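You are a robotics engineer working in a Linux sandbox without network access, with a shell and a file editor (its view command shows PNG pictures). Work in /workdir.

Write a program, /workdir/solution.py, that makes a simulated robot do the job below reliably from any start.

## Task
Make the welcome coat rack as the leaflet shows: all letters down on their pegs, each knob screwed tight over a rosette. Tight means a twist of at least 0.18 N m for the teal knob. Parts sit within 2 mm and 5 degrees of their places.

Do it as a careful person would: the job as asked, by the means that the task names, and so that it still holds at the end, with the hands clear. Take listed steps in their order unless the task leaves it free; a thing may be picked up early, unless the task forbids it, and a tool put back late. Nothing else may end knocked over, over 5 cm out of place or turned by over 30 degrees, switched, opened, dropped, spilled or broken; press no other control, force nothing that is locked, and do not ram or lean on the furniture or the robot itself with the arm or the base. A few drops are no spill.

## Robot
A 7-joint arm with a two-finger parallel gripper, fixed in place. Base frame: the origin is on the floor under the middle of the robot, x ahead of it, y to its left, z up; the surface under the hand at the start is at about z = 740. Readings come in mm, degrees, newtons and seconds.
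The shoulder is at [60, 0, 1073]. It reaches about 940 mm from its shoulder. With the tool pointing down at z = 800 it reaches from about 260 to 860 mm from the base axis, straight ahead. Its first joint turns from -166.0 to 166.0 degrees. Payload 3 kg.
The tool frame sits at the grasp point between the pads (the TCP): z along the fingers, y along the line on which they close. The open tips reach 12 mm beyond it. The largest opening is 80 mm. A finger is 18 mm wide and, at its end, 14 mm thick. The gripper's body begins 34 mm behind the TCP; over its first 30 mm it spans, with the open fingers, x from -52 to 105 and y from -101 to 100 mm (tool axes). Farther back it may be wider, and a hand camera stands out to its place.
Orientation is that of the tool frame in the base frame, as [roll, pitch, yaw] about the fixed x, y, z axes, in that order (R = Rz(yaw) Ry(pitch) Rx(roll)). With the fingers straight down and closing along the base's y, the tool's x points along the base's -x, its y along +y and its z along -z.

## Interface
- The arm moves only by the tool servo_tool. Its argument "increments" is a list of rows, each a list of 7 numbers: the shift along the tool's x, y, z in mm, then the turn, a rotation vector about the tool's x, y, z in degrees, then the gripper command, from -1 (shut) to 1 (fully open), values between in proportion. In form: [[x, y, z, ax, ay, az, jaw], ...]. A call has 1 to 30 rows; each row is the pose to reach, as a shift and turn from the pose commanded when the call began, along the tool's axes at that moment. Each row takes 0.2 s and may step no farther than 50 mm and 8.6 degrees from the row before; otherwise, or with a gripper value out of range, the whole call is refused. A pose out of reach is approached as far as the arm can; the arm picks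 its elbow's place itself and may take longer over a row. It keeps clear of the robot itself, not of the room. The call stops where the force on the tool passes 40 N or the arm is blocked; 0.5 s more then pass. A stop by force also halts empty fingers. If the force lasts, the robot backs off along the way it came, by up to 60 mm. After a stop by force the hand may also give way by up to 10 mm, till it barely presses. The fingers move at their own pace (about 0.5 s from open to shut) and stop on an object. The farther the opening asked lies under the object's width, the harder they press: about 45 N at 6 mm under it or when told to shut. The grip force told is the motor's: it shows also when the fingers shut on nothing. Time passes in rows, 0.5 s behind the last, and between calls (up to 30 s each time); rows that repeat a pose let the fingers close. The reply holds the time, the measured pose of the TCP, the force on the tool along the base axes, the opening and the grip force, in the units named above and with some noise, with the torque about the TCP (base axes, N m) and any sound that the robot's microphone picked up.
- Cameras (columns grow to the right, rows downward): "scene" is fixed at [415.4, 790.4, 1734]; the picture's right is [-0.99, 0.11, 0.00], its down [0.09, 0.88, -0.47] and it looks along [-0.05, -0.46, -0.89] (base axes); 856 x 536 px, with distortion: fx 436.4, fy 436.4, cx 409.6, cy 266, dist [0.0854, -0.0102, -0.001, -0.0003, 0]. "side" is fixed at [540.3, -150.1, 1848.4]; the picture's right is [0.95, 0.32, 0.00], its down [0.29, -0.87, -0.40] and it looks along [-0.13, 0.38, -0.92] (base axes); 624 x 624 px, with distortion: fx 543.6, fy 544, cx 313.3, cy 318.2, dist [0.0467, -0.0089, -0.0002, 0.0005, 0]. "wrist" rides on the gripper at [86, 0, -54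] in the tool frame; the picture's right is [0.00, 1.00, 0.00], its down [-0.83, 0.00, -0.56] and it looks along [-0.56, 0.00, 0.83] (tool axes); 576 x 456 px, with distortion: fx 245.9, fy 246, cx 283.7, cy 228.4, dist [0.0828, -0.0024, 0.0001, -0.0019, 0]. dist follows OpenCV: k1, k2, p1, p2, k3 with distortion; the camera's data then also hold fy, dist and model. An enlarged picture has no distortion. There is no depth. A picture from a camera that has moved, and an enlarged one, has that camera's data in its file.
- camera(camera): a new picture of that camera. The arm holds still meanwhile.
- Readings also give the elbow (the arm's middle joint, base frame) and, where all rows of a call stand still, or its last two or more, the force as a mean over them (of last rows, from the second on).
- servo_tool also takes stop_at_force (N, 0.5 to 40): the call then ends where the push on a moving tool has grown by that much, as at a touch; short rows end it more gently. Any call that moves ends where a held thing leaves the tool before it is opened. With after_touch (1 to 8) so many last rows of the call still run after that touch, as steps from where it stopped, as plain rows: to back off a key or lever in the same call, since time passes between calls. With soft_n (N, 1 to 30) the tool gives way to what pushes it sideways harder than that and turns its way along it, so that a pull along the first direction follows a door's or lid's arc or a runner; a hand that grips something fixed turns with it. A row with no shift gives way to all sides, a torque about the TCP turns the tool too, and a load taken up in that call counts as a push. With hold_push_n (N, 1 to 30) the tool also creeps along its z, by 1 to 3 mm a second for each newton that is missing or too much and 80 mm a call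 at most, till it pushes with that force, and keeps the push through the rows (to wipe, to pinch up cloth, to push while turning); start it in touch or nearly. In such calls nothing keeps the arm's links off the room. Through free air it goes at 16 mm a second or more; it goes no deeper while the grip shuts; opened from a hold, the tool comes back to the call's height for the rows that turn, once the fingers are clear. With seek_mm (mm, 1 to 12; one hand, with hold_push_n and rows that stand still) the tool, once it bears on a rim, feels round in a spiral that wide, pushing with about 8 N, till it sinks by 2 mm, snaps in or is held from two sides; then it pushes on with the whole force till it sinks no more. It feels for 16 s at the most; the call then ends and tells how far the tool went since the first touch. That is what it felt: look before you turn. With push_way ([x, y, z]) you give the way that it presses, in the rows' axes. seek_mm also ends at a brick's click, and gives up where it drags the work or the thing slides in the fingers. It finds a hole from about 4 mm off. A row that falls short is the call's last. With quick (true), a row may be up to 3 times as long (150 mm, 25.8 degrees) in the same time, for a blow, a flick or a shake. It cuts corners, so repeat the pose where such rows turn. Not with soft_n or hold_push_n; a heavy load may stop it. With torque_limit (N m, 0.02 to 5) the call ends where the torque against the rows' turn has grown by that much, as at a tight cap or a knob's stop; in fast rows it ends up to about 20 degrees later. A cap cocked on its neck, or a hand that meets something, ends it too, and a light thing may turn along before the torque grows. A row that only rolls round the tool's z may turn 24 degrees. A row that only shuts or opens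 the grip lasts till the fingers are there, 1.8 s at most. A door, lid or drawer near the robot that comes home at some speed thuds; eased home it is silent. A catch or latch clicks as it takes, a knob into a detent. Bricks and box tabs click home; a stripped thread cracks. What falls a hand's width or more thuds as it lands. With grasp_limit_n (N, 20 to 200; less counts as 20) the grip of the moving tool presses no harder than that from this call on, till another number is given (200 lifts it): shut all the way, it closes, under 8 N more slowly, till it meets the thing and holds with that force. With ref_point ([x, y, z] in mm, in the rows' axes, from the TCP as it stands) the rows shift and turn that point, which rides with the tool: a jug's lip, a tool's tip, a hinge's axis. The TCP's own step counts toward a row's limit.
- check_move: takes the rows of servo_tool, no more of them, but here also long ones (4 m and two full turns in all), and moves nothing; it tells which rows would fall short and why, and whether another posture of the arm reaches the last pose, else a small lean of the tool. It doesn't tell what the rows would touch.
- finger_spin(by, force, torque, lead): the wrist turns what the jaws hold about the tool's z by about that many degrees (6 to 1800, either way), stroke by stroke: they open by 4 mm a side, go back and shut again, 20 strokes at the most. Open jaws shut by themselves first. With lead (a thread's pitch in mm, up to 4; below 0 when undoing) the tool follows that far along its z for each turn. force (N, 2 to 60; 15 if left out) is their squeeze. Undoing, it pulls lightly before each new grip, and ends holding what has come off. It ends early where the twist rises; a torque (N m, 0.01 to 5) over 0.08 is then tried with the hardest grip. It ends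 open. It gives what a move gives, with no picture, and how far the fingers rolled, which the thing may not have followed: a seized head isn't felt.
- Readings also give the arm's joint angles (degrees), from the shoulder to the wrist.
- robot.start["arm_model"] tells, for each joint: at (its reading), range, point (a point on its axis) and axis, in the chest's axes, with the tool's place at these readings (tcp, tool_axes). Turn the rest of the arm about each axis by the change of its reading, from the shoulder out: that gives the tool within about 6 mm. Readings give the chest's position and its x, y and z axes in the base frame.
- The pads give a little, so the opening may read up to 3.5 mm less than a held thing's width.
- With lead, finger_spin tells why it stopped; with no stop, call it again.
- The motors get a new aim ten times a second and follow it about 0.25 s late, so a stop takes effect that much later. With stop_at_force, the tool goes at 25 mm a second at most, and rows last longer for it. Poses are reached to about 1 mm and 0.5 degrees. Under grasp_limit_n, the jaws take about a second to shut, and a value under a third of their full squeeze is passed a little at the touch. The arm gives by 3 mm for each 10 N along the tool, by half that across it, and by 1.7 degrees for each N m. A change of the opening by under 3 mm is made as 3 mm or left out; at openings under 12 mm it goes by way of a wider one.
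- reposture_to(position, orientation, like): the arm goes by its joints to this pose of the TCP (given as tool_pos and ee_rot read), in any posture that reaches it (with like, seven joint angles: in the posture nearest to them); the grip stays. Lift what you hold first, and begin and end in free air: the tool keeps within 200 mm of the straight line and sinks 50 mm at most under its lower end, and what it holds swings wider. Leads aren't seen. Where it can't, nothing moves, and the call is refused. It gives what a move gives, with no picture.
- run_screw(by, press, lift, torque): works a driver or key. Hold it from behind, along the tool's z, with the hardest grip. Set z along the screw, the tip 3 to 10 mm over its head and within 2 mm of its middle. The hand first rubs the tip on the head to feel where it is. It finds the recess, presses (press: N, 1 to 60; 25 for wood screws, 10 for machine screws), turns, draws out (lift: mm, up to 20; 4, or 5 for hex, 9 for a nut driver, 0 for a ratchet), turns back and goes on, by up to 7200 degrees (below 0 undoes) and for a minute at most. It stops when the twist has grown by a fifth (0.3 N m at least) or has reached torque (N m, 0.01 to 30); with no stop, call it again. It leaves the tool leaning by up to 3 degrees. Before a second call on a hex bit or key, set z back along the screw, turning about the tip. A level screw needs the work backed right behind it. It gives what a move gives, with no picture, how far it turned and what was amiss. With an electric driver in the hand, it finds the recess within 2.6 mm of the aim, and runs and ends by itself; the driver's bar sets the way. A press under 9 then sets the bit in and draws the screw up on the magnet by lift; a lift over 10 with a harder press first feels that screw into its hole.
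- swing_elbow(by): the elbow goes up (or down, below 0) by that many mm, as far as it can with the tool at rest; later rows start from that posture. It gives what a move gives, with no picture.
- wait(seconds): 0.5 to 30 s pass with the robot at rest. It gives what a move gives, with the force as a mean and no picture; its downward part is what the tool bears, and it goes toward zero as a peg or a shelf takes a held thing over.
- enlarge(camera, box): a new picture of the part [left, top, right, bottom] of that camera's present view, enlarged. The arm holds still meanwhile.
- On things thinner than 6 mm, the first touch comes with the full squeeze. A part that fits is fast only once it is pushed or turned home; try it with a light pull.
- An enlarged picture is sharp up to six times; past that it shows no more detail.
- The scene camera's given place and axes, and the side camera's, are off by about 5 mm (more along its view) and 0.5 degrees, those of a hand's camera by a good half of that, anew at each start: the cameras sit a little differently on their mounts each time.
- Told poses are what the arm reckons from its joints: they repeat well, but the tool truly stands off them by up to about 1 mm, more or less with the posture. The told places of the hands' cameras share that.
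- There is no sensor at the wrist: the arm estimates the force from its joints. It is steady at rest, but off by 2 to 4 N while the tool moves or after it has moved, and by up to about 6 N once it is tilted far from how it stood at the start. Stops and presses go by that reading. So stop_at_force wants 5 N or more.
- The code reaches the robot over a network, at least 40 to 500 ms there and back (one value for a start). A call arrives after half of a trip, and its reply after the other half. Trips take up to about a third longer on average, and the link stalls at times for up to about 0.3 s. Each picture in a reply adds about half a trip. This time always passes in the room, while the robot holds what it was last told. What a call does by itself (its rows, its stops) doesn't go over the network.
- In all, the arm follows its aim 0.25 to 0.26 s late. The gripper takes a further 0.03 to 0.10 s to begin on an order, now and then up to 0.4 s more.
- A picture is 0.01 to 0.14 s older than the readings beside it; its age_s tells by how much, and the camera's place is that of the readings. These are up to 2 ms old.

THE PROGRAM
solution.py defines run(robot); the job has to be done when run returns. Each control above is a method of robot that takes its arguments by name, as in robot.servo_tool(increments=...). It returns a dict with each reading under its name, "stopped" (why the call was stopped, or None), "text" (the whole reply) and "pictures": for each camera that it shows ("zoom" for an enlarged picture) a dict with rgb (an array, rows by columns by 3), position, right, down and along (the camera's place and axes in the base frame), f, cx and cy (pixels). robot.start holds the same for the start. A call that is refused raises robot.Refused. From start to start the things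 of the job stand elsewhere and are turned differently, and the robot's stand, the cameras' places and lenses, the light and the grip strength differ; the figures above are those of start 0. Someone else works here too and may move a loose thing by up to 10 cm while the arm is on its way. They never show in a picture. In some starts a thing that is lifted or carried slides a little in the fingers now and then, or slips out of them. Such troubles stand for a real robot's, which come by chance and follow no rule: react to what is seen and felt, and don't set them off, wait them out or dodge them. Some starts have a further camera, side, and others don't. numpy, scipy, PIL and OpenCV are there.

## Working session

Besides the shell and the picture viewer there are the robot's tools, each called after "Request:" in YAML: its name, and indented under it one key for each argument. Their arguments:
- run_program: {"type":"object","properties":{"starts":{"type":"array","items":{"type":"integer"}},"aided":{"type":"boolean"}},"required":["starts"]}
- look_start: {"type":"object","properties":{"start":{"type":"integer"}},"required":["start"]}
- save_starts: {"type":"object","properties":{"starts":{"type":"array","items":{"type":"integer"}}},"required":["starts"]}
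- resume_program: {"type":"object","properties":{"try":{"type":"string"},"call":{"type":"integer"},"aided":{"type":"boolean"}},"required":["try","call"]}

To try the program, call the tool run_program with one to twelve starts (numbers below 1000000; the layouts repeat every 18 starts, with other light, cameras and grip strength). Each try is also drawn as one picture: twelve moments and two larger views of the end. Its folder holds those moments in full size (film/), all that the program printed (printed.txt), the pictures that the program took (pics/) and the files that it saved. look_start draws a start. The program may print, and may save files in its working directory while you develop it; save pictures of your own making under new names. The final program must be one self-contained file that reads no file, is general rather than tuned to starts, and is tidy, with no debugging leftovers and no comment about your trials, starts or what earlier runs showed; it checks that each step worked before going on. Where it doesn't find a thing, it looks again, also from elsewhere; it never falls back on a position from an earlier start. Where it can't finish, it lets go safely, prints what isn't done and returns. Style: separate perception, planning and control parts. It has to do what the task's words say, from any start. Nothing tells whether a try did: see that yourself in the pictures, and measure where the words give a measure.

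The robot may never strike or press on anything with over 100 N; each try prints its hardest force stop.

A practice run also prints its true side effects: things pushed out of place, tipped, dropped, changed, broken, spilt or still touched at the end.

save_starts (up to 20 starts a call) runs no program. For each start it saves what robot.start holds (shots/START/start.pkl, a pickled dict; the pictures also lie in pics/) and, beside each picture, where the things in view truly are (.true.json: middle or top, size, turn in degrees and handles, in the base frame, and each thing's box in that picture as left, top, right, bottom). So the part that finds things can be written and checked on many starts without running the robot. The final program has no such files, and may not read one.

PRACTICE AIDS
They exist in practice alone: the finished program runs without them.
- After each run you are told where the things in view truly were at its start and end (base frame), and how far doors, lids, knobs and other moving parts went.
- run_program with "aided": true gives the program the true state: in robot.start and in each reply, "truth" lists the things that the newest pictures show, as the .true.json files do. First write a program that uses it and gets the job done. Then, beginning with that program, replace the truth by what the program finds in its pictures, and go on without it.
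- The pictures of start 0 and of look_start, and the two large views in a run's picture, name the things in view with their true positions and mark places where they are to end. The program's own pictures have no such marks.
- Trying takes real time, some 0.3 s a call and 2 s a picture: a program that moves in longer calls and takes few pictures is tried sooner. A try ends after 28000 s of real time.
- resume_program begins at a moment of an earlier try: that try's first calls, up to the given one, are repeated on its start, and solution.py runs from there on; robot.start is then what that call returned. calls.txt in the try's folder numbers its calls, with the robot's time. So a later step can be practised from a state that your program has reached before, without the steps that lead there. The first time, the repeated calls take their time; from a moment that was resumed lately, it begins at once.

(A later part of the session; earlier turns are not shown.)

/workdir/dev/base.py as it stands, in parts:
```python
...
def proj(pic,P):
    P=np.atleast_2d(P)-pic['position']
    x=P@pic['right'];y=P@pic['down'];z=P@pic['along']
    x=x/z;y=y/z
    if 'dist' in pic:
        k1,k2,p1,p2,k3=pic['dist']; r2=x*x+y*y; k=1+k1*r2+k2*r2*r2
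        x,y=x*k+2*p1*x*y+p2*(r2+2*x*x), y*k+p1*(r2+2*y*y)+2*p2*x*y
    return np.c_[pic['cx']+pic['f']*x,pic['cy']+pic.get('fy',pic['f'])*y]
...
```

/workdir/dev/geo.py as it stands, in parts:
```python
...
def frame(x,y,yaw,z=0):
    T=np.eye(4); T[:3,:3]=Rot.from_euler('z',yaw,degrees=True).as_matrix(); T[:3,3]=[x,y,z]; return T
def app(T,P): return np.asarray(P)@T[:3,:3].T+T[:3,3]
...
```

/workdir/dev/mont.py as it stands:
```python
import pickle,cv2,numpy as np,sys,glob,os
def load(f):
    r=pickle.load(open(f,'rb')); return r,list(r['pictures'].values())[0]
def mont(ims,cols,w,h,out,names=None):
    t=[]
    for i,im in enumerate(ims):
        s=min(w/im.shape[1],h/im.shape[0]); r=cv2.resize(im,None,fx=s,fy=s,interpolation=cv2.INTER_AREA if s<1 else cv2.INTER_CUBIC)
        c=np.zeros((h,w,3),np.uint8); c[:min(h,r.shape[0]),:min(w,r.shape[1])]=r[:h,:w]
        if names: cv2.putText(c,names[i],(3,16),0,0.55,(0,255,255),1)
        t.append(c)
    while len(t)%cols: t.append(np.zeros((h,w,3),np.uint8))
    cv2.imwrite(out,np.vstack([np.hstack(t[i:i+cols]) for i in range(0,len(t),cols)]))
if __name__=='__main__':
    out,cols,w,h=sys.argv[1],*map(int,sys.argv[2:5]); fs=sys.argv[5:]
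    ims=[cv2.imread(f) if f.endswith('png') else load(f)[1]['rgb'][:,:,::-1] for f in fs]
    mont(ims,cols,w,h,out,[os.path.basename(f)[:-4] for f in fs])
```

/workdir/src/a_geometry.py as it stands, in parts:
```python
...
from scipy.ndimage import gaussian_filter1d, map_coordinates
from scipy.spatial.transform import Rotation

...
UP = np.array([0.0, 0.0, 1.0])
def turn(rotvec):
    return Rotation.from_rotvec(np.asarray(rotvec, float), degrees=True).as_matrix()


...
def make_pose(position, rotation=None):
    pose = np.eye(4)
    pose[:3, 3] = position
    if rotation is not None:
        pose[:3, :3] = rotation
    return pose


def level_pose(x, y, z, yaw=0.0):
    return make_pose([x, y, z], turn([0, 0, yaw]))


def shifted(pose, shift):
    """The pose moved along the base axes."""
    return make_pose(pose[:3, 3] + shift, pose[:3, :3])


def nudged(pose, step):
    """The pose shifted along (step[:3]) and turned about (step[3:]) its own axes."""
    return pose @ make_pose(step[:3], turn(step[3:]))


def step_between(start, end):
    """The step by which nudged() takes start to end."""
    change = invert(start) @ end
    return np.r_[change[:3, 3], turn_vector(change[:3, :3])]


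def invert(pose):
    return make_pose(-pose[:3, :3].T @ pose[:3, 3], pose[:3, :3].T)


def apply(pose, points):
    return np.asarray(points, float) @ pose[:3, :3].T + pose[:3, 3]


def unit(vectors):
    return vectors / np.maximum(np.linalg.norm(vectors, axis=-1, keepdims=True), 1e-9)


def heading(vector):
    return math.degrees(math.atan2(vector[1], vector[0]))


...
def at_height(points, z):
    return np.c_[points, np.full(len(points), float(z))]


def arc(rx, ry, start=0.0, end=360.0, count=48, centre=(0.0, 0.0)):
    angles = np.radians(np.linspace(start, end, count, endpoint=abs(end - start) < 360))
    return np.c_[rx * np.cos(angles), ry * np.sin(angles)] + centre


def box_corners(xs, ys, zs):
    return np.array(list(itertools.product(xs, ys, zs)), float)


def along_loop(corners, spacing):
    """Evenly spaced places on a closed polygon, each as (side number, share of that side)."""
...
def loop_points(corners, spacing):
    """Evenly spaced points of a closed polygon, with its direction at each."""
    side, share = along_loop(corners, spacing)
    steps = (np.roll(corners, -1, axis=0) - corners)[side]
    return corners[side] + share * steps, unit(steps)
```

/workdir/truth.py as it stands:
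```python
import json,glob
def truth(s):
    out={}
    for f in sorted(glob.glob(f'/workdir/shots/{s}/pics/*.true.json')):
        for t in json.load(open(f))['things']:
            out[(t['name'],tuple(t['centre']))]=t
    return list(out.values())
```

```bash
cd /workdir && cat > dev/data.py <<'EOF'
import sys,glob,pickle,json,numpy as np
sys.path.insert(0,'/workdir')
from truth import truth
LEAF={0:(735,433,-44),1:(578,585,-42),2:(622,520,-57),3:(632,477,-49),4:(631,631,-47),5:(615,488,-45),6:(601,662,-47),7:(663,573,-51),8:(588,666,-48),9:(663,599,-46),10:(847,-58,-93),11:(763,183,-96),12:(833,-77,-90),13:(598,565,-43),14:(795,401,-45),15:(584,559,-46),16:(605,552,-47),17:(723,536,-44)}
def folder(s): return glob.glob(f'/workdir/runs/00[89]_start{s}')[0]
def shot(s,n): return pickle.load(open(f'{folder(s)}/{n}.pkl','rb'))
def kind(n): return n.split()[1].upper() if 'letter' in n else n.split()[-1]
def things(s): return [(kind(t['name']),t['centre'],t['yaw']) for t in truth(s) if 'leaflet' not in t['name']]
EOF
python3 - <<'EOF'
import sys; sys.path.insert(0,'/workdir/dev')
from geo import *; from data import *
np.set_printoptions(precision=2,suppress=True,linewidth=200)
loc={'W':(28,20,756),'E':(-14,0,756),'L':(-12,0,756),'C':(-20,0,756),'O':(0,21,756),'M':(23,5,756),'rosette':(10,0,749),'knob':(11,0,774),'plank':(70,-30,762)}
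allc={}
for s in range(18):
    row={}
    for n in ['s%d'%i for i in range(6)]:
        p=shot(s,n)['pictures']['wrist']; im=cv2.blur(p['rgb'].astype(np.float32),(3,3))
        def add(k,P):
            u,v=proj(p,P)[0]
            if (np.array(P)-p['position']).ravel()@p['along']>100 and 5<u<570 and 5<v<290: row.setdefault(k,[]).append(im[int(v+.5),int(u+.5)])
        for k,c,y in things(s):
            add(k if len(k)>1 else 'letter',app(frame(c[0],c[1],y),[loc[k]]))
            if k=='plank':
                for q in ((0,-100),(-150,-100),(150,-100),(-255,0),(255,0)): add('wood',app(frame(c[0],c[1],y),[[*q,740]]))
        row.setdefault('finger',[]).append(im[385,110])
    out=[]
    for k in ('wood','letter','rosette','knob','plank','finger'):
        l=np.log(np.array(row[k])+8); c=np.c_[l[:,0]-l[:,1],l[:,1]-l[:,2],l[:,2]]; allc.setdefault(k,[]).append(np.median(c,0)); out.append(np.median(c,0))
    if s%3==0: print(s,*out)
for k,v in allc.items():
    v=np.array(v); d=v-np.array(allc['wood']); print(k,v.mean(0),v.std(0),v.min(0),v.max(0),'rel wood',d.mean(0),d.std(0))
EOF
```

```text
0 [0.19 0.35 4.12] [0.01 0.06 5.12] [0.19 0.66 3.96] [-0.42  0.01  4.69] [-0.17 -0.2   4.25] [-0.04 -0.01  5.03]
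3 [0.24 0.3  4.18] [0.06 0.04 5.18] [0.24 0.65 3.84] [-0.32 -0.01  4.68] [-0.12 -0.2   4.2 ] [ 0.01 -0.03  5.04]
6 [0.26 0.37 4.04] [0.06 0.08 5.09] [0.25 0.68 3.79] [-0.3   0.07  4.52] [-0.11 -0.15  4.17] [-0.01 -0.    5.03]
9 [0.22 0.35 4.26] [0.03 0.07 5.22] [0.21 0.67 3.97] [-0.42  0.02  4.91] [-0.15 -0.17  4.35] [-0.02  0.    5.27]
12 [0.28 0.36 4.11] [0.11 0.1  5.13] [0.29 0.7  3.97] [-0.16  0.08  4.42] [-0.07 -0.15  4.23] [0.04 0.01 5.09]
15 [0.24 0.25 4.47] [ 0.07 -0.02  5.36] [0.25 0.57 4.08] [-0.16  0.    4.66] [-0.1  -0.26  4.44] [ 0.02 -0.08  5.4 ]
wood [0.23 0.33 4.23] [0.03 0.03 0.13] [0.18 0.25 4.  ] [0.3  0.37 4.47] rel wood [0. 0. 0.] [0. 0. 0.]
letter [0.06 0.06 5.2 ] [0.03 0.03 0.1 ] [-0.01 -0.02  4.92] [0.11 0.11 5.38] rel wood [-0.17 -0.27  0.97] [0.02 0.02 0.11]
rosette [0.24 0.66 3.97] [0.03 0.03 0.09] [0.17 0.57 3.79] [0.29 0.71 4.11] rel wood [ 0.01  0.33 -0.26] [0.01 0.02 0.12]
knob [-0.3   0.03  4.64] [0.09 0.03 0.13] [-0.44 -0.03  4.42] [-0.16  0.09  4.91] rel wood [-0.53 -0.3   0.41] [0.08 0.03 0.16]
plank [-0.11 -0.18  4.3 ] [0.03 0.03 0.09] [-0.19 -0.26  4.17] [-0.07 -0.14  4.46] rel wood [-0.35 -0.51  0.07] [0.02 0.01 0.09]
finger [ 0.   -0.02  5.17] [0.03 0.02 0.11] [-0.07 -0.08  5.03] [0.06 0.01 5.4 ] rel wood [-0.23 -0.35  0.94] [0.01 0.01 0.09]
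```

```bash
cd /workdir && python3 - <<'EOF'
s=open('src/a_geometry.py').read()
s=s.replace("from scipy.spatial.transform import Rotation","from scipy.spatial import ConvexHull\nfrom scipy.spatial.transform import Rotation")
s+='''

def revolved(profile, count, centre=(0.0, 0.0)):
    """Points of the surface that a list of (radius, height) sweeps about an upright axis."""
    return np.vstack([at_height(arc(r, r, count=count, centre=centre), z) for r, z in profile])


class Solid:
    """A convex body, held as the planes that bound it."""

    def __init__(self, planes):
        self.planes = np.asarray(planes, float)

    @classmethod
    def around(cls, points):
        return cls(np.unique(ConvexHull(points).equations.round(4), axis=0))

    def at(self, pose):
        return Solid(self.planes @ invert(pose))

    def grown(self, margin):
        return Solid(self.planes - [0, 0, 0, margin])

    def heights(self, points):
        return points @ self.planes[:, :3].T + self.planes[:, 3]

    def distance(self, points):
        """A lower bound of each point's distance from the body; negative inside it."""
        return self.heights(points).max(axis=-1)

    def hides(self, points, eye):
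        """For each point, whether the body lies between it and the eye."""
        near, far = self.heights(points), self.heights(eye)
        with np.errstate(divide="ignore", invalid="ignore"):
            crossing = near / (near - far)
        enter = np.where(near > 0, np.where(far > 0, np.inf, crossing), 0).max(axis=1)
        leave = np.where((near <= 0) & (far > 0), crossing, 1).min(axis=1)
        return enter < leave
'''
open('src/a_geometry.py','w').write(s)
EOF
cat > src/b_shapes.py <<'EOF'


# ======================================================================================
# Shapes: what the kit, the leaflet and the hand look like
# ======================================================================================

class Slab:
    """Flat-topped material inside closed outlines, which have the material on their left."""

    def __init__(self, outlines, top, rounding, bottom=0.0, spacing=2.0, slack=0.25, crease=False):
        samples = [loop_points(outline, spacing) for outline in outlines]
        self.points, self.along = (np.vstack(column) for column in zip(*samples))
        self.out = self.along[:, ::-1] * [1, -1]
        self.top, self.bottom, self.rounding = top, bottom, rounding
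        self.slack, self.crease = slack, crease
        self.origin = self.points.min(axis=0) - 3
        self.cells = np.zeros(self.cell(self.points.max(axis=0) + 3)[::-1], np.uint8)
        cv2.fillPoly(self.cells, [self.cell(outline) for outline in outlines], 1)

    def cell(self, points):
        return np.round(2 * (points - self.origin)).astype(np.int32)

    def covers(self, points):
        cells = np.clip(self.cell(points), 0, np.array(self.cells.shape[::-1]) - 1)
        return self.cells[cells[..., 1], cells[..., 0]] > 0

    def edges(self, eye):
        """Points and directions of the edges that an eye at this place sees."""
        sight = eye - at_height(self.points, self.top)
        lean = np.arctan2(-(sight[:, :2] * self.out).sum(axis=1), sight[:, 2])
        facing = lean < 0
        rim = np.where(facing, math.pi / 4, lean)
        upper = np.c_[self.points + self.out * self.rounding * (np.cos(rim)[:, None] - 1),
                      self.top + self.rounding * (np.sin(rim) - 1)]
        lower = at_height(self.points, self.bottom)
        rise = (eye - lower)[:, :2] * (self.top - self.bottom) / (eye[2] - self.bottom)
        shaded = self.covers(self.points + self.out + rise * np.linspace(0, 1.1, 6)[:, None, None])
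        see_upper = ~facing | (self.crease & (lean < -0.3))
        see_lower = facing & ~shaded.any(axis=0)
        along = at_height(self.along, 0)
        return (np.vstack([upper[see_upper], lower[see_lower]]),
                np.vstack([along[see_upper], along[see_lower]]))


class Turned:
    """A convex solid of revolution, seen by its silhouette."""

    def __init__(self, profile, centre=(0.0, 0.0), spacing=2.0, slack=0.25):
        self.points = revolved(profile, 40, centre)
        self.spacing, self.slack = spacing, slack

    def edges(self, eye):
        sight = self.points - eye
        middle = sight.mean(axis=0)
        axes = np.linalg.svd(middle[None])[2]
        flat = sight @ axes[1:].T * (middle @ middle / (sight @ middle))[:, None]
        hull = cv2.convexHull(flat.astype(np.float32), returnPoints=False).ravel()
        side, share = along_loop(flat[hull], self.spacing)
        first, second = self.points[hull[side]], self.points[np.roll(hull, -1)[side]]
        return first + share * (second - first), unit(second - first)


class Line:
    """A closed line that shows from everywhere above, such as the rim of a hole."""

    def __init__(self, corners, spacing=1.5, slack=0.25):
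        self.points, self.along = loop_points(corners, spacing)
        self.slack = slack

    def edges(self, _eye):
        return self.points, self.along


@dataclass
class Shape:
    """A thing's edges and its convex hull, in its own frame."""
    pieces: list
    corners: np.ndarray
    screens: list = field(default_factory=list)

    def __post_init__(self):
        self.solid = Solid.around(self.corners)

    def edges(self, eye):
        found = [piece.edges(eye) for piece in self.pieces]
        points, along = (np.vstack(column) for column in zip(*found))
        slack = np.concatenate([np.full(len(f[0]), p.slack) for f, p in zip(found, self.pieces)])
        seen = np.ones(len(points), bool)
        for screen in self.screens:
            seen &= ~screen.hides(points, eye)
        return points[seen], along[seen], slack[seen]


def mirrored(right_half):
    """A whole outline from its right half, which starts and ends on the axis of symmetry."""
    half = np.array(right_half, float)
    return np.vstack([half, half[-2:0:-1] * [-1, 1]])


def ring(radius, height, centre=(0.0, 0.0)):
    return Line(at_height(arc(radius, radius, centre=centre), height))


LETTER_THICKNESS = 16.0
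LETTER_OUTLINES = {
    "W": [mirrored([(0, -5.3), (10.0, -28), (21.2, -28), (35.8, 28), (22.1, 28), (13.8, -3.7),
                    (3.9, 18.7), (0, 18.7)])],
    "E": [np.array([(-20.6, -28), (19.5, -28), (19.5, -15.9), (-7.45, -15.9), (-7.45, -6.05),
                    (13.6, -6.05), (13.6, 6.05), (-7.45, 6.05), (-7.45, 15.9), (19.5, 15.9),
                    (19.5, 28), (-20.6, 28)])],
    "L": [np.array([(-18.8, -28), (18.25, -28), (18.25, -15.8), (-5.65, -15.8), (-5.65, 28),
                    (-18.8, 28)])],
    "C": [np.vstack([arc(25.95, 28.0, 30.8, 329.2), arc(12.95, 14.9, 331, 29)])],
    "O": [arc(27.1, 28.05), arc(13.85, 14.85)[::-1]],
    "M": [mirrored([(0, -17.5), (3.2, -17.5), (16.8, 5.0), (16.8, -28), (30.05, -28), (30.05, 28),
                    (15.1, 28), (0, 2.85)])],
}
LETTER_HOLES = {
    "W": [(-26.27, 18.5), (26.27, 18.5)],
    "E": [(-14, -21.5), (-14, 21.5)],
    "L": [(-12.25, 21.5), (11.25, -22)],
    "C": [(0, -21.5), (0, 21.5)],
    "O": [(-20.5, 0), (20.5, 0)],
    "M": [(-23.5, -21.5), (23.5, -21.5)],
}


def letter_shape(kind):
    outlines = LETTER_OUTLINES[kind]
    holes = [ring(3.08, LETTER_THICKNESS, centre) for centre in LETTER_HOLES[kind]]
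    hull = cv2.approxPolyDP(cv2.convexHull(outlines[0].astype(np.float32)), 0.5, True)[:, 0]
    return Shape([Slab(outlines, LETTER_THICKNESS, 0.8, crease=True), *holes],
                 np.vstack([at_height(hull, 0), at_height(hull, LETTER_THICKNESS)]))


def rosette_shape():
    circle = arc(1, 1, count=144)
    outline = circle * (23.3 + 0.7 * np.cos(12 * np.arctan2(circle[:, 1:], circle[:, :1])))
    return Shape([Slab([outline], 10.0, 2.6), ring(3.3, 10.0)], revolved([(24, 0), (24, 10)], 12))


KNOB_FOOT = [(10.5, 0), (10.5, 1), (8.6, 6)]
KNOB_NECK = [(8.6, 2), (8, 9), (9, 14)]
KNOB_BULB = [(9, 13), (14, 17), (17, 21), (18, 24), (18, 27), (17, 30.5), (15.3, 33), (5.4, 35.5)]


def knob_shape():
    screens = [Solid.around(revolved(p, 12)).grown(-0.2) for p in (KNOB_NECK, KNOB_BULB)]
    return Shape([Turned(KNOB_FOOT, spacing=1.0), Turned(KNOB_BULB, slack=0.5), ring(5.4, 35.5)],
                 revolved([(10.5, 0), (18.3, 21), (18.3, 29), (13, 36)], 12), screens)


SHAPES = {kind: letter_shape(kind) for kind in LETTER_OUTLINES}
SHAPES.update(rosette=rosette_shape(), knob=knob_shape())


@dataclass
class Seat:
    """A place in the plank's frame (origin on its top face) and the kind of part that goes there."""
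    kind: str
    place: tuple
    part: object = None


def leaflet_steps():
    """The seats, grouped and ordered as the steps of the leaflet."""
    word = [Seat(kind, (x, 35.0, 0.0)) for kind, x in
            zip("WELCOME", (-168.5, -103.0, -54.75, -0.5, 56.5, 123.5, 184.0))]
    studs = [(x, -41.0) for x in (-145.0, 0.0, 145.0)]
    return [word[:3], word[3:],
            [Seat("rosette", (*stud, 0.0)) for stud in studs],
            [Seat("knob", (*stud, 10.0)) for stud in studs]]


PLANK_HALF = np.array([235.0, 82.5])
PLANK_THICKNESS = 22.0
PEG = [(2.55, 0), (2.55, 13.75), (1.6, 15.3)]
STUD = [(3.0, 0), (3.0, 18.85), (2.1, 20.7)]
PINS = [(PEG, np.add(seat.place[:2], hole)) for step in leaflet_steps()[:2] for seat in step
        for hole in LETTER_HOLES[seat.kind]]
PINS += [(STUD, np.array(seat.place[:2])) for seat in leaflet_steps()[2]]


def plank_shape():
    notches = [arc(15, 15, start, start - 90, 6, PLANK_HALF * corner) for start, corner in
               ((270, (1, 1)), (360, (-1, 1)), (90, (-1, -1)), (180, (1, -1)))]
    body = Slab([np.vstack(notches)], 0.0, 2.0, bottom=-PLANK_THICKNESS, spacing=6.0, slack=0.6)
    return Shape([body, *(Turned(profile, centre) for profile, centre in PINS)],
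                 box_corners(*(PLANK_HALF[:, None] * [-1, 1]), (-PLANK_THICKNESS, 0)))


PLANK = plank_shape()
PIN_SOLIDS = [Solid.around(revolved(profile, 4, centre)) for profile, centre in PINS]

LEAFLET_HALF_WIDTH = 210.0
LEAFLET = Solid.around([(x, y, z) for x in (-LEAFLET_HALF_WIDTH, LEAFLET_HALF_WIDTH)
                        for y, z in ((0, 0), (193, 0), (135, 265), (150, 265))])


def finger_blocks(opening):
    """Corner points of the pads and shanks of both fingers, in the tool frame."""
    half = opening / 2
    pad = box_corners((-9, 9), (half, half + 14), (-6, 12.5))
    shank = np.vstack([box_corners((-9, 9), (half, half + 14), (-4,)),
                       box_corners((-11, 11), (half, half + 26), (-22, -36))])
    return [block * [1, side, 1] for side in (-1, 1) for block in (pad, shank)]


HAND_BODY = np.vstack([box_corners((-20, 20), (-93, 93), (-34,)),
                       box_corners((-20, 20), (-101, 101), (-48, -110))])
EOF
cat > src/c_perception.py <<'EOF'


# ======================================================================================
# Perception: from pictures to poses
# ======================================================================================

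TABLE_HEIGHT = 740.0
WOOD_TONE = np.array([4.79, 4.56, 4.23])


class View:
    """A picture with its camera's geometry. Colours are kept as logarithms, relative to the wood."""

    def __init__(self, picture, screens=()):
        axes = np.column_stack([picture["right"], picture["down"], picture["along"]])
        self.pose = make_pose(picture["position"], Rotation.from_matrix(axes).as_matrix())
        self.focal = np.array([picture["f"], picture.get("fy", picture["f"])])
        self.centre = np.array([picture["cx"], picture["cy"]])
        self.lens = picture.get("dist", np.zeros(5))
        self.size = np.array(picture["rgb"].shape[1::-1])
        self.screens = list(screens)
        tone = np.log(picture["rgb"].astype(np.float32) + 8)
        wood = tone[(np.abs(np.diff(tone - WOOD_TONE)) < 0.14).all(axis=2)]
        self.tone = tone - np.float32(np.median(wood, axis=0) if len(wood) > 3000 else WOOD_TONE)

    @property
    def eye(self):
        return self.pose[:3, 3]

    def project(self, points):
        local = (points - self.eye) @ self.pose[:3, :3]
        x, y = np.clip(local[:, :2] / np.maximum(local[:, 2:], 1e-3), -2.5, 2.5).T
        k1, k2, p1, p2, k3 = self.lens
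        r2 = x * x + y * y
        gain = 1 + r2 * (k1 + r2 * (k2 + r2 * k3))
        bent = np.c_[x * gain + 2 * p1 * x * y + p2 * (r2 + 2 * x * x),
                     y * gain + 2 * p2 * x * y + p1 * (r2 + 2 * y * y)]
        return bent * self.focal + self.centre

    def shows(self, points, screens=()):
        """For each point, whether it is in the picture and behind nothing that is known."""
        pixels = self.project(points)
        seen = ((pixels > 4) & (pixels < self.size - 5)).all(axis=1)
        for screen in [*self.screens, *screens]:
            seen[seen] = ~screen.hides(points[seen], self.eye)
        return seen

    def tones(self, pixels):
        """The colour at each of an array of pixel places."""
        return np.stack([map_coordinates(self.tone[..., channel], [pixels[..., 1], pixels[..., 0]],
                                         order=1, mode="nearest") for channel in range(3)], axis=-1)

    def contrast(self, pixels, normals, offsets):
        """How sharply the colour changes along each normal, at each of the evenly spaced offsets."""
        tones = self.tones(pixels[:, None] + offsets[None, :, None] * normals[:, None])
        pitch = offsets[1] - offsets[0]
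        slope = gaussian_filter1d(tones, 0.7 / pitch, axis=1, order=1, mode="nearest") / pitch
        grey = slope.mean(axis=2, keepdims=True)
        return np.linalg.norm(0.3 * grey + 1.5 * (slope - grey), axis=2)


# ---- fitting a shape's edges to a picture

EDGE_CONTRAST = 0.02


@dataclass
class Fit:
    pose: np.ndarray
    support: float = 0.0
    edge_count: int = 0
    information: np.ndarray = None


def expected_edges(view, shape, pose, pivot, screens):
    """The shape's visible edges: pixels, normals, expected scatter, and how steps of the pivot
    frame move each along its normal."""
    points, along, slack = shape.edges(apply(invert(pose), view.eye))
    points, along = apply(pose, points), along @ pose[:3, :3].T
    seen = view.shows(points, screens)
    points, along, slack = points[seen], along[seen], slack[seen]
    pixels = view.project(points)
    normals = unit(view.project(points + 0.1 * along) - pixels)[:, ::-1] * [1, -1]
    local = apply(invert(pivot), points)
    motion = np.column_stack([((view.project(apply(nudged(pivot, 0.01 * step), local)) - pixels)
                               * normals).sum(axis=1) * 100 for step in np.eye(6)])
    scatter = np.hypot(0.5, slack * np.linalg.norm(motion[:, :3], axis=1))
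    return pixels, normals, scatter, motion


def best_step(view, pixels, normals, motion, spread):
    """Of many steps scattered by spread, the one that lays the most edges on contrast."""
    steps = np.random.default_rng(0).normal(size=(3000, 6)) * spread
    steps[:1000] *= np.linspace(0, 1, 1000)[:, None]
    shifts = steps @ motion.T
    reach = min(math.ceil(np.abs(shifts).max()) + 2, 80)
    contrast = view.contrast(pixels, normals, np.arange(-reach, reach + 0.1, 0.5))
    merit = gaussian_filter1d(contrast / (contrast + 2 * EDGE_CONTRAST), 1 + 0.2 * shifts.std(), axis=1)
    index = np.clip(np.round(2 * (shifts + reach)).astype(int), 0, 4 * reach)
    return steps[merit[np.arange(len(pixels)), index].sum(axis=1).argmax()]


def nearest_edges(view, pixels, normals, reach):
    """For each expected edge, the offset of the real one beside it; NaN where there is none."""
    offsets = np.arange(-reach.max() - 2, reach.max() + 2, 0.25)
    contrast = view.contrast(pixels, normals, offsets)
    before, here, after = contrast[:, :-2], contrast[:, 1:-1], contrast[:, 2:]
    nearness = np.maximum(1 - (offsets[1:-1] / reach[:, None]) ** 2, 0)
    merit = np.sqrt(here) * nearness * ((here >= before) & (here > after) & (here > EDGE_CONTRAST))
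    best = np.arange(len(pixels)), merit.argmax(axis=1)
    bend = np.minimum((before - 2 * here + after)[best], -1e-9)
    found = offsets[1:-1][best[1]] + 0.125 * (before - after)[best] / bend
    return np.where(merit[best] > 0, found, np.nan)


def fit_shape(view, shape, guess, spread, pivot=None, screens=(), search=True):
    """The pose near the guess at which the shape's edges lie on the picture's.

    spread gives the doubt about the guess, as a step of the pivot frame (the shape's own if none)."""
    pivot = guess if pivot is None else pivot
    hold, spread = invert(pivot) @ guess, np.maximum(spread, 1e-3)
    moved = pivot
    for stage in [1.0, 0.4] * search + [None] * 3:
        pixels, normals, scatter, motion = expected_edges(view, shape, moved @ hold, moved, screens)
        if len(pixels) < 20:
            return Fit(guess)
        if stage:
            moved = nudged(moved, best_step(view, pixels, normals, motion, stage * spread))
            continue
        offsets = nearest_edges(view, pixels, normals, 1.5 + 2.5 * scatter)
        found = np.isfinite(offsets)
        rows, targets = (motion / scatter[:, None])[found], (offsets / scatter)[found]
        drift, step = step_between(pivot, moved), np.zeros(6)
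        for _ in range(6):
            weighted = rows / (1 + (targets - rows @ step) ** 2)[:, None]
            information = weighted.T @ rows
            step = np.linalg.solve(information + np.diag(spread ** -2),
                                   weighted.T @ targets - drift / spread ** 2)
        moved = nudged(moved, step)
    support = (np.abs(targets - rows @ step) < 1).sum() / len(pixels)
    return Fit(moved @ hold, support, len(pixels), information)


def mount_correction(views, fits):
    """How the hand camera truly sits against its told place, and where the plank truly lies, from
    fits of the plank in several uncorrected views."""
    level = fits[0].pose
    level = level_pose(*level[:2, 3], TABLE_HEIGHT + PLANK_THICKNESS, heading(level[:3, 0]))
    doubt = np.array([3, 3, 3, 0.4, 0.4, 0.4, 50, 50, 1.0, 0.05, 0.05, 10])
    roots = [np.linalg.cholesky(np.linalg.inv(np.linalg.inv(fit.information) + np.diag(
        [0.02, 0.02, 0.02, 0.001, 0.001, 0.001]))).T for fit in fits]

    def misfit(values):
        plank = nudged(level, values[6:])
        return np.concatenate([values / doubt] + [
            root @ step_between(fit.pose, view.pose @ invert(nudged(view.pose, values[:6])) @ plank)
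            for view, fit, root in zip(views, fits, roots)])

    values = least_squares(misfit, np.zeros(12), loss="soft_l1", f_scale=2.0).x
    return values[:6], nudged(level, values[6:])


# ---- finding things in a map of the table

class Overhead:
    """Views blended into a map of a level patch, as if seen from straight above."""

    def __init__(self, views, frame, size, grain, screens=()):
        self.frame, self.grain = frame, grain
        self.half = np.ceil(np.divide(size, 2 * grain)).astype(int)
        xs, ys = np.meshgrid(*(np.arange(-n, n + 1) * grain for n in self.half))
        self.points = apply(frame, at_height(np.c_[xs.ravel(), ys.ravel()], 0))
        total, weight = np.zeros((xs.size, 3)), np.zeros(xs.size)
        for view in views:
            seen = view.shows(self.points, screens)
            sight = view.eye - self.points[seen]
            worth = (sight[:, 2] / (sight ** 2).sum(axis=1) * 300) ** 6
            total[seen] += view.tones(view.project(self.points[seen])) * worth[:, None]
            weight[seen] += worth
        self.seen = (weight > 0).reshape(xs.shape)
        tone = total / np.maximum(weight, 1e-30)[:, None]
        self.red, self.green, self.blue = np.float32(tone.T.reshape(3, *xs.shape))

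    def stencil(self, draw, size, yaw):
        """The values of draw at the points of a square patch that is turned by yaw."""
        count = math.ceil(size / 2 / self.grain)
        xs, ys = np.meshgrid(*[np.arange(-count, count + 1) * self.grain] * 2)
        return np.float32(draw(np.stack([xs, ys], axis=-1) @ turn([0, 0, yaw])[:2, :2]))

    def matches(self, layer, draw, size, yaws, least, apart, normalised=False):
        """The (score, pose) of places where the layer looks like draw, best first. draw gives +1
        on the thing, -1 around it and 0 elsewhere."""
        best, best_yaw = np.full(layer.shape, -np.inf), np.zeros(layer.shape)
        for yaw in yaws:
            stencil = self.stencil(draw, size, yaw)
            inside, around = np.float32(stencil > 0), np.float32(stencil < 0)
            score = self.mean(layer, inside) - self.mean(layer, around)
            if normalised:
                both, share = inside + around, inside.sum() / (inside + around).sum()
                variance = self.mean(layer ** 2, both) - self.mean(layer, both) ** 2
                score *= np.sqrt(share * (1 - share) / (variance + 0.01))
            best_yaw[score > best] = yaw
            best = np.maximum(best, score)
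        found = []
        while best.max() > least and len(found) < 12:
            row, column = np.unravel_index(best.argmax(), best.shape)
            place = (np.array([column, row]) - self.half) * self.grain
            found.append((best.max(), self.frame @ level_pose(*place, 0, best_yaw[row, column])))
            cv2.circle(best, (int(column), int(row)), int(apart / self.grain), -np.inf, -1)
        return found

    @staticmethod
    def mean(layer, mask):
        return cv2.filter2D(layer, -1, mask / mask.sum(), borderType=cv2.BORDER_CONSTANT)


def framed_box(points, half, border):
    beyond = (np.abs(points) - half).max(axis=-1)
    return 2.0 * (beyond < 0) - (beyond < border)


def find_plank(views, around, size, shoulder):
    """The plank's rough pose in a square about a point, turned with its pegs away from the robot."""
    top = Overhead(views, level_pose(*around[:2], TABLE_HEIGHT + PLANK_THICKNESS), (size, size), 4.0)
    blueness = np.clip(top.blue - top.red - 0.45, -0.4, 0.4) * top.seen
    found = top.matches(blueness, lambda p: framed_box(p, PLANK_HALF, 30), 580, range(0, 180, 2), 0.3, size)
    if not found:
        return None
    pose = found[0][1]
    return pose if pose[:3, 1] @ (pose[:3, 3] - shoulder) > 0 else pose @ level_pose(0, 0, 0, 180)


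@dataclass
class Table:
    """The table top: a frame at its middle, turned about like the plank, and half its sides."""
    frame: np.ndarray
    half: np.ndarray

    def margin(self, points):
        """How far inside the edges each point lies."""
        return (self.half - np.abs(apply(invert(self.frame), points)[..., :2])).min(axis=-1)


def find_table(views, plank):
    frame = shifted(plank @ level_pose(0, 100, 0), -PLANK_THICKNESS * UP)
    top = Overhead(views, frame, (1500, 1100), 3.0)
    wood = top.seen & (np.abs(top.red - top.blue) < 0.22) & (top.red > -0.9)
    wood = cv2.morphologyEx(np.uint8(wood), cv2.MORPH_OPEN, np.ones((7, 7)))
    wood[PLANK.solid.at(plank).grown(40).distance(top.points).reshape(wood.shape) < 0] = 1
    labels = cv2.connectedComponents(wood)[1]
    cells = np.argwhere(labels == labels[top.half[1] - round(100 / top.grain), top.half[0]])
    points = (cells[:, ::-1] - top.half) * top.grain
    boxes = {yaw: np.percentile(points @ turn([0, 0, yaw])[:2, :2], [0.3, 99.7], axis=0)
             for yaw in np.arange(-25, 25.1, 0.5)}
    yaw = min(boxes, key=lambda yaw: np.prod(np.diff(boxes[yaw], axis=0)))
    low, high = boxes[yaw]
    return Table(frame @ level_pose(0, 0, 0, yaw) @ level_pose(*(low + high) / 2, 0), (high - low) / 2 + 3)


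def find_leaflet(views, plank):
    """The pose of the middle of the leaflet's lower edge, which stands behind the plank."""
    frame = shifted(plank @ level_pose(0, 190, 0), -PLANK_THICKNESS * UP)
    top = Overhead(views, frame, (900, 420), 3.0, [PLANK.solid.at(plank)])
    paper = np.clip(top.blue, 0, 0.7) * top.seen

    def lower_margin(points):
        points = points - [0, 9]
        return framed_box(points, (LEAFLET_HALF_WIDTH, 9), 24) * (points[..., 1] < 9)

    found = top.matches(paper, lower_margin, 490, range(-30, 31), 0.3, 900)
    return found[0][1] if found else None


def letter_stencil(kind):
    slab = SHAPES[kind].pieces[0]
    return lambda points: 2.0 * slab.covers(points) - (SHAPES[kind].solid.distance(
        np.dstack([points, np.ones(points.shape[:2])])) < 7)


def disc_stencil(radius):
    return lambda points: (2.0 * (np.linalg.norm(points, axis=-1) < radius)
                           - (np.linalg.norm(points, axis=-1) < radius + 8))


def likely_places(views, kind, frame, size, table, screens):
    """The (score, rough pose) of what looks like a part of this kind lying in a patch of the table."""
    height = {"rosette": 8.0, "knob": 27.0}.get(kind, LETTER_THICKNESS)
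    top = Overhead(views, shifted(frame, height * UP), size, 2.0, screens)
    on_table = top.seen & (table.margin(top.points) > -5).reshape(top.seen.shape)
    warmth, yellowness = top.red - top.green, top.green - top.blue
    if kind == "rosette":
        gold = np.clip(np.minimum(yellowness, warmth + 0.35), 0, 0.3) / 0.3
        found = top.matches(gold * on_table, disc_stencil(24), 66, [0], 0.4, 40)
    elif kind == "knob":
        teal = np.clip(np.minimum(0.57 * yellowness - 0.82 * warmth, -warmth), 0, 0.15) / 0.15
        found = top.matches(teal * on_table, disc_stencil(18), 54, [0], 0.4, 34)
    else:
        pale = np.clip(top.blue, 0, 1.2) * on_table
        found = top.matches(pale, letter_stencil(kind), 106, range(0, 360, 6), 0.6, 40, True)
    return [(score, shifted(pose, -height * UP)) for score, pose in found]
EOF
sed -i 's/from scipy.spatial import ConvexHull/from scipy.optimize import least_squares\nfrom scipy.spatial import ConvexHull/' src/a_geometry.py
cat > dev/lib.py <<'EOF'
import glob,os,sys
sys.path.insert(0,'/workdir/dev')
_src=''.join(open(f).read() for f in sorted(glob.glob('/workdir/src/*.py')))
open('/tmp/_all.py','w').write(_src)
exec(compile(_src,'/tmp/_all.py','exec'))
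from data import *
from mont import mont
import time
np.set_printoptions(precision=2,suppress=True,linewidth=200)
def tool_of(rd): return make_pose(rd["tool_pos"], Rotation.from_euler("xyz", rd["ee_rot"], degrees=True).as_matrix())
def mkview(r,rd=None,corr=None):
    rd=rd or r['reading']; T=tool_of(rd); p=list(r['pictures'].values())[0]
    v=View(p,[Solid.around(b).grown(1.5).at(T) for b in finger_blocks(rd['finger_gap'])+[HAND_BODY]]); v.rgb=p['rgb']; v.tool=T
    if corr is not None: v.pose=nudged(v.pose,corr)
    return v
def overlay(v,shape,pose,screens=(),scale=2,im=None,crop=False):
    im=cv2.resize(v.rgb[:,:,::-1],None,fx=scale,fy=scale,interpolation=cv2.INTER_CUBIC) if im is None else im
    px,n,sc,m=expected_edges(v,shape,pose,pose,screens)
    off=nearest_edges(v,px,n,1.5+2.5*sc)
    for p,o,s in zip(px,off,sc):
        c=(0,255,0) if abs(o)<s else (0,0,255) if np.isfinite(o) else (255,0,255)
        q=((p+.5)*scale-.5); cv2.circle(im,(int(q[0]*16),int(q[1]*16)),20,c,-1,cv2.LINE_AA,4)
    if crop:
        lo=np.maximum((px.min(0)-12)*scale,0).astype(int); hi=((px.max(0)+12)*scale).astype(int); im=im[lo[1]:hi[1],lo[0]:hi[0]]
    return im
SH=np.array([60,0,1073.])
def true_plank(s):
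    k,c,y=[t for t in things(s) if t[0]=='plank'][0]; return level_pose(c[0],c[1],762,y)
EOF
cat > dev/t_plank.py <<'EOF'
from lib import *
out={}
for s in range(18):
    t0=time.time(); st=pickle.load(open(f'/workdir/shots/{s}/start.pkl','rb')); P=true_plank(s)
    vs=[View(p) for k,p in st['pictures'].items() if k!='wrist']
    g=find_plank(vs,[450,200],1500,SH); e0=step_between(P,g)[[0,1,5]]; t1=time.time()-t0
    views=[mkview(shot(s,f'c{i}')) for i in range(4)]
    g=find_plank(views[:1],g[:3,3],700,SH); e1=step_between(P,g)[[0,1,5]]
    fits=[]
    for v in views:
        f=fit_shape(v,PLANK,g,np.array([3,3,2,.3,.3,.6])); fits.append(f); g=f.pose
    c,pl=mount_correction(views,fits)
    ee=[]
    for v in views:
        v.pose=nudged(v.pose,c); f=fit_shape(v,PLANK,pl,np.array([1,1,1,.2,.2,.3]),search=False); ee.append(np.abs(step_between(pl,f.pose)[:3]).max())
    print(s,e0,e1,np.array([f.support for f in fits]),'he',c,'pl',step_between(P,pl)[[0,1,2,5]],'res',np.array(ee),'%.1f %.1f'%(t1,time.time()-t0))
    out[s]=(c,pl)
    if s==1: mont([overlay(v,PLANK,pl) for v in views],2,1000,790,'/tmp/m.png')
pickle.dump(out,open('/workdir/dev/calib.pkl','wb'))
EOF
cd dev && python3 t_plank.py
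```

```text
0 [3.52 0.77 0.  ] [-7.79  0.57  0.  ] [0.87 0.91 0.88 0.9 ] he [-3.54 -2.97 -3.41 -0.27  0.02 -0.03] pl [-0.77 -0.5  -0.91 -0.17] res [0.16 0.24 0.16 0.08] 1.3 2.3
1 [-7.09  1.29  2.  ] [ 9.97 -4.07  0.  ] [0.6  0.6  0.69 0.66] he [ 5.29  0.58  2.47 -0.17  0.24 -0.17] pl [ 1.01  0.06 -0.1  -0.19] res [0.13 0.28 0.12 0.3 ] 1.2 2.2
2 [-17.51  -9.5    0.  ] [ 2.13 -0.67  0.  ] [0.69 0.75 0.76 0.73] he [ 1.22 -0.37 -0.95 -0.1   0.01 -0.36] pl [ 0.59  1.48  0.27 -0.08] res [0.28 0.83 0.1  0.08] 1.3 2.2
3 [-11.31  -2.83   1.  ] [ 2.83 -5.66  1.  ] [0.65 0.62 0.7  0.67] he [-0.09  2.28 -3.14 -0.32 -0.02  0.38] pl [ 0.11 -0.51 -0.42  0.03] res [0.16 0.93 0.17 0.16] 1.2 2.2
4 [14.14 -9.9   1.  ] [ 2.83  1.41 -1.  ] [0.87 0.95 0.86 0.88] he [-1.94 -2.42 -0.78 -0.13  0.14 -0.27] pl [ 1.43  1.08 -0.23  0.08] res [0.11 0.61 0.11 0.11] 1.2 2.1
5 [ -0.2  -11.31  -0.  ] [ 5.66 -0.1  -0.  ] [0.86 0.92 0.89 0.9 ] he [ 2.28 -2.8   0.46 -0.34  0.31 -0.14] pl [ 0.23  2.54 -0.72 -0.08] res [0.14 0.33 0.23 0.1 ] 1.3 2.3
6 [-24.77 -18.72  -0.  ] [-3.69 -4.73 -0.  ] [0.84 0.91 0.89 0.87] he [-0.67  4.11 -0.29 -0.45  0.18 -0.01] pl [-2.09  2.27  0.56  0.06] res [0.12 0.49 0.1  0.31] 1.2 2.2
7 [-1.89  2.33 -1.  ] [ 6.26 -1.37 -1.  ] [0.58 0.65 0.64 0.62] he [ 1.07 -0.75 -3.05 -0.37  0.04  0.1 ] pl [ 0.39  0.3  -0.07 -0.52] res [0.17 0.94 0.11 0.29] 1.2 2.2
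8 [-2.12 -2.12 -1.  ] [-2.12 -2.12  1.  ] [0.69 0.75 0.74 0.73] he [ 1.01  0.85 -1.37 -0.32 -0.27  0.01] pl [ 0.42  2.17 -0.11 -0.04] res [0.21 0.57 0.08 0.16] 1.3 2.2
9 [-6.47  1.79 -0.  ] [-0.82  2.08 -0.  ] [0.88 0.96 0.89 0.94] he [-1.18 -1.92  3.4   0.04 -0.03  0.23] pl [-0.45  2.1   0.02  0.14] res [0.26 0.26 0.1  0.06] 1.2 2.2
10 [-8. -3. -0.] [ 4.  1. -0.] [0.66 0.7  0.72 0.72] he [-0.14 -1.5  -0.16 -0.21  0.28  0.23] pl [-0.03  1.5  -0.37  0.13] res [0.14 0.4  0.19 0.54] 1.2 2.2
11 [-11.1   -5.81  -1.  ] [ 0.9  -6.02 -1.  ] [0.66 0.65 0.71 0.66] he [ 1.22  0.57  0.89 -0.26 -0.32  0.11] pl [ 0.41 -0.45  0.16 -0.31] res [0.1  0.88 0.3  0.11] 1.2 2.2
12 [ 4.  0. -0.] [-0. -4. -0.] [0.87 0.93 0.89 0.87] he [ 2.01  1.45 -1.39 -0.24 -0.16 -0.03] pl [-1.01 -0.62 -0.33  0.04] res [0.11 0.59 0.09 0.15] 1.2 2.2
13 [-16.97   0.     1.  ] [0. 0. 1.] [0.7  0.73 0.78 0.72] he [-2.51 -2.02 -0.95 -0.26  0.15  0.15] pl [-0.38  1.28 -0.11  0.01] res [0.17 0.77 0.19 0.06] 1.2 2.2
14 [-12.02   6.36  -1.  ] [-3.54 -2.12 -1.  ] [0.66 0.7  0.73 0.7 ] he [ 0.04 -1.86  2.1  -0.53  0.12 -0.36] pl [-1.3  -0.02 -0.2   0.17] res [0.15 0.84 0.2  0.1 ] 1.2 2.1
15 [-0.75 12.78  2.  ] [-1.34  1.49 -0.  ] [0.59 0.57 0.66 0.61] he [ 0.11 -0.64  1.21 -0.18 -0.17  0.08] pl [-0.98  2.7  -0.69  0.25] res [0.21 0.33 0.36 0.22] 1.2 2.2
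16 [-13.05  -3.12  -0.  ] [ 6.92 -2.03 -0.  ] [0.82 0.86 0.88 0.83] he [ 3.07 -2.58 -1.3  -0.36  0.18  0.08] pl [ 0.42 -0.05  0.48 -0.17] res [0.11 0.53 0.31 0.15] 1.2 2.1
17 [-9.19 12.02  1.  ] [ 2.12 -4.95  1.  ] [0.85 0.89 0.85 0.86] he [ 2.64  1.14  0.9  -0.22 -0.17  0.05] pl [-0.68  0.22 -0.53  0.03] res [0.2  0.36 0.13 0.15] 1.2 2.2
```

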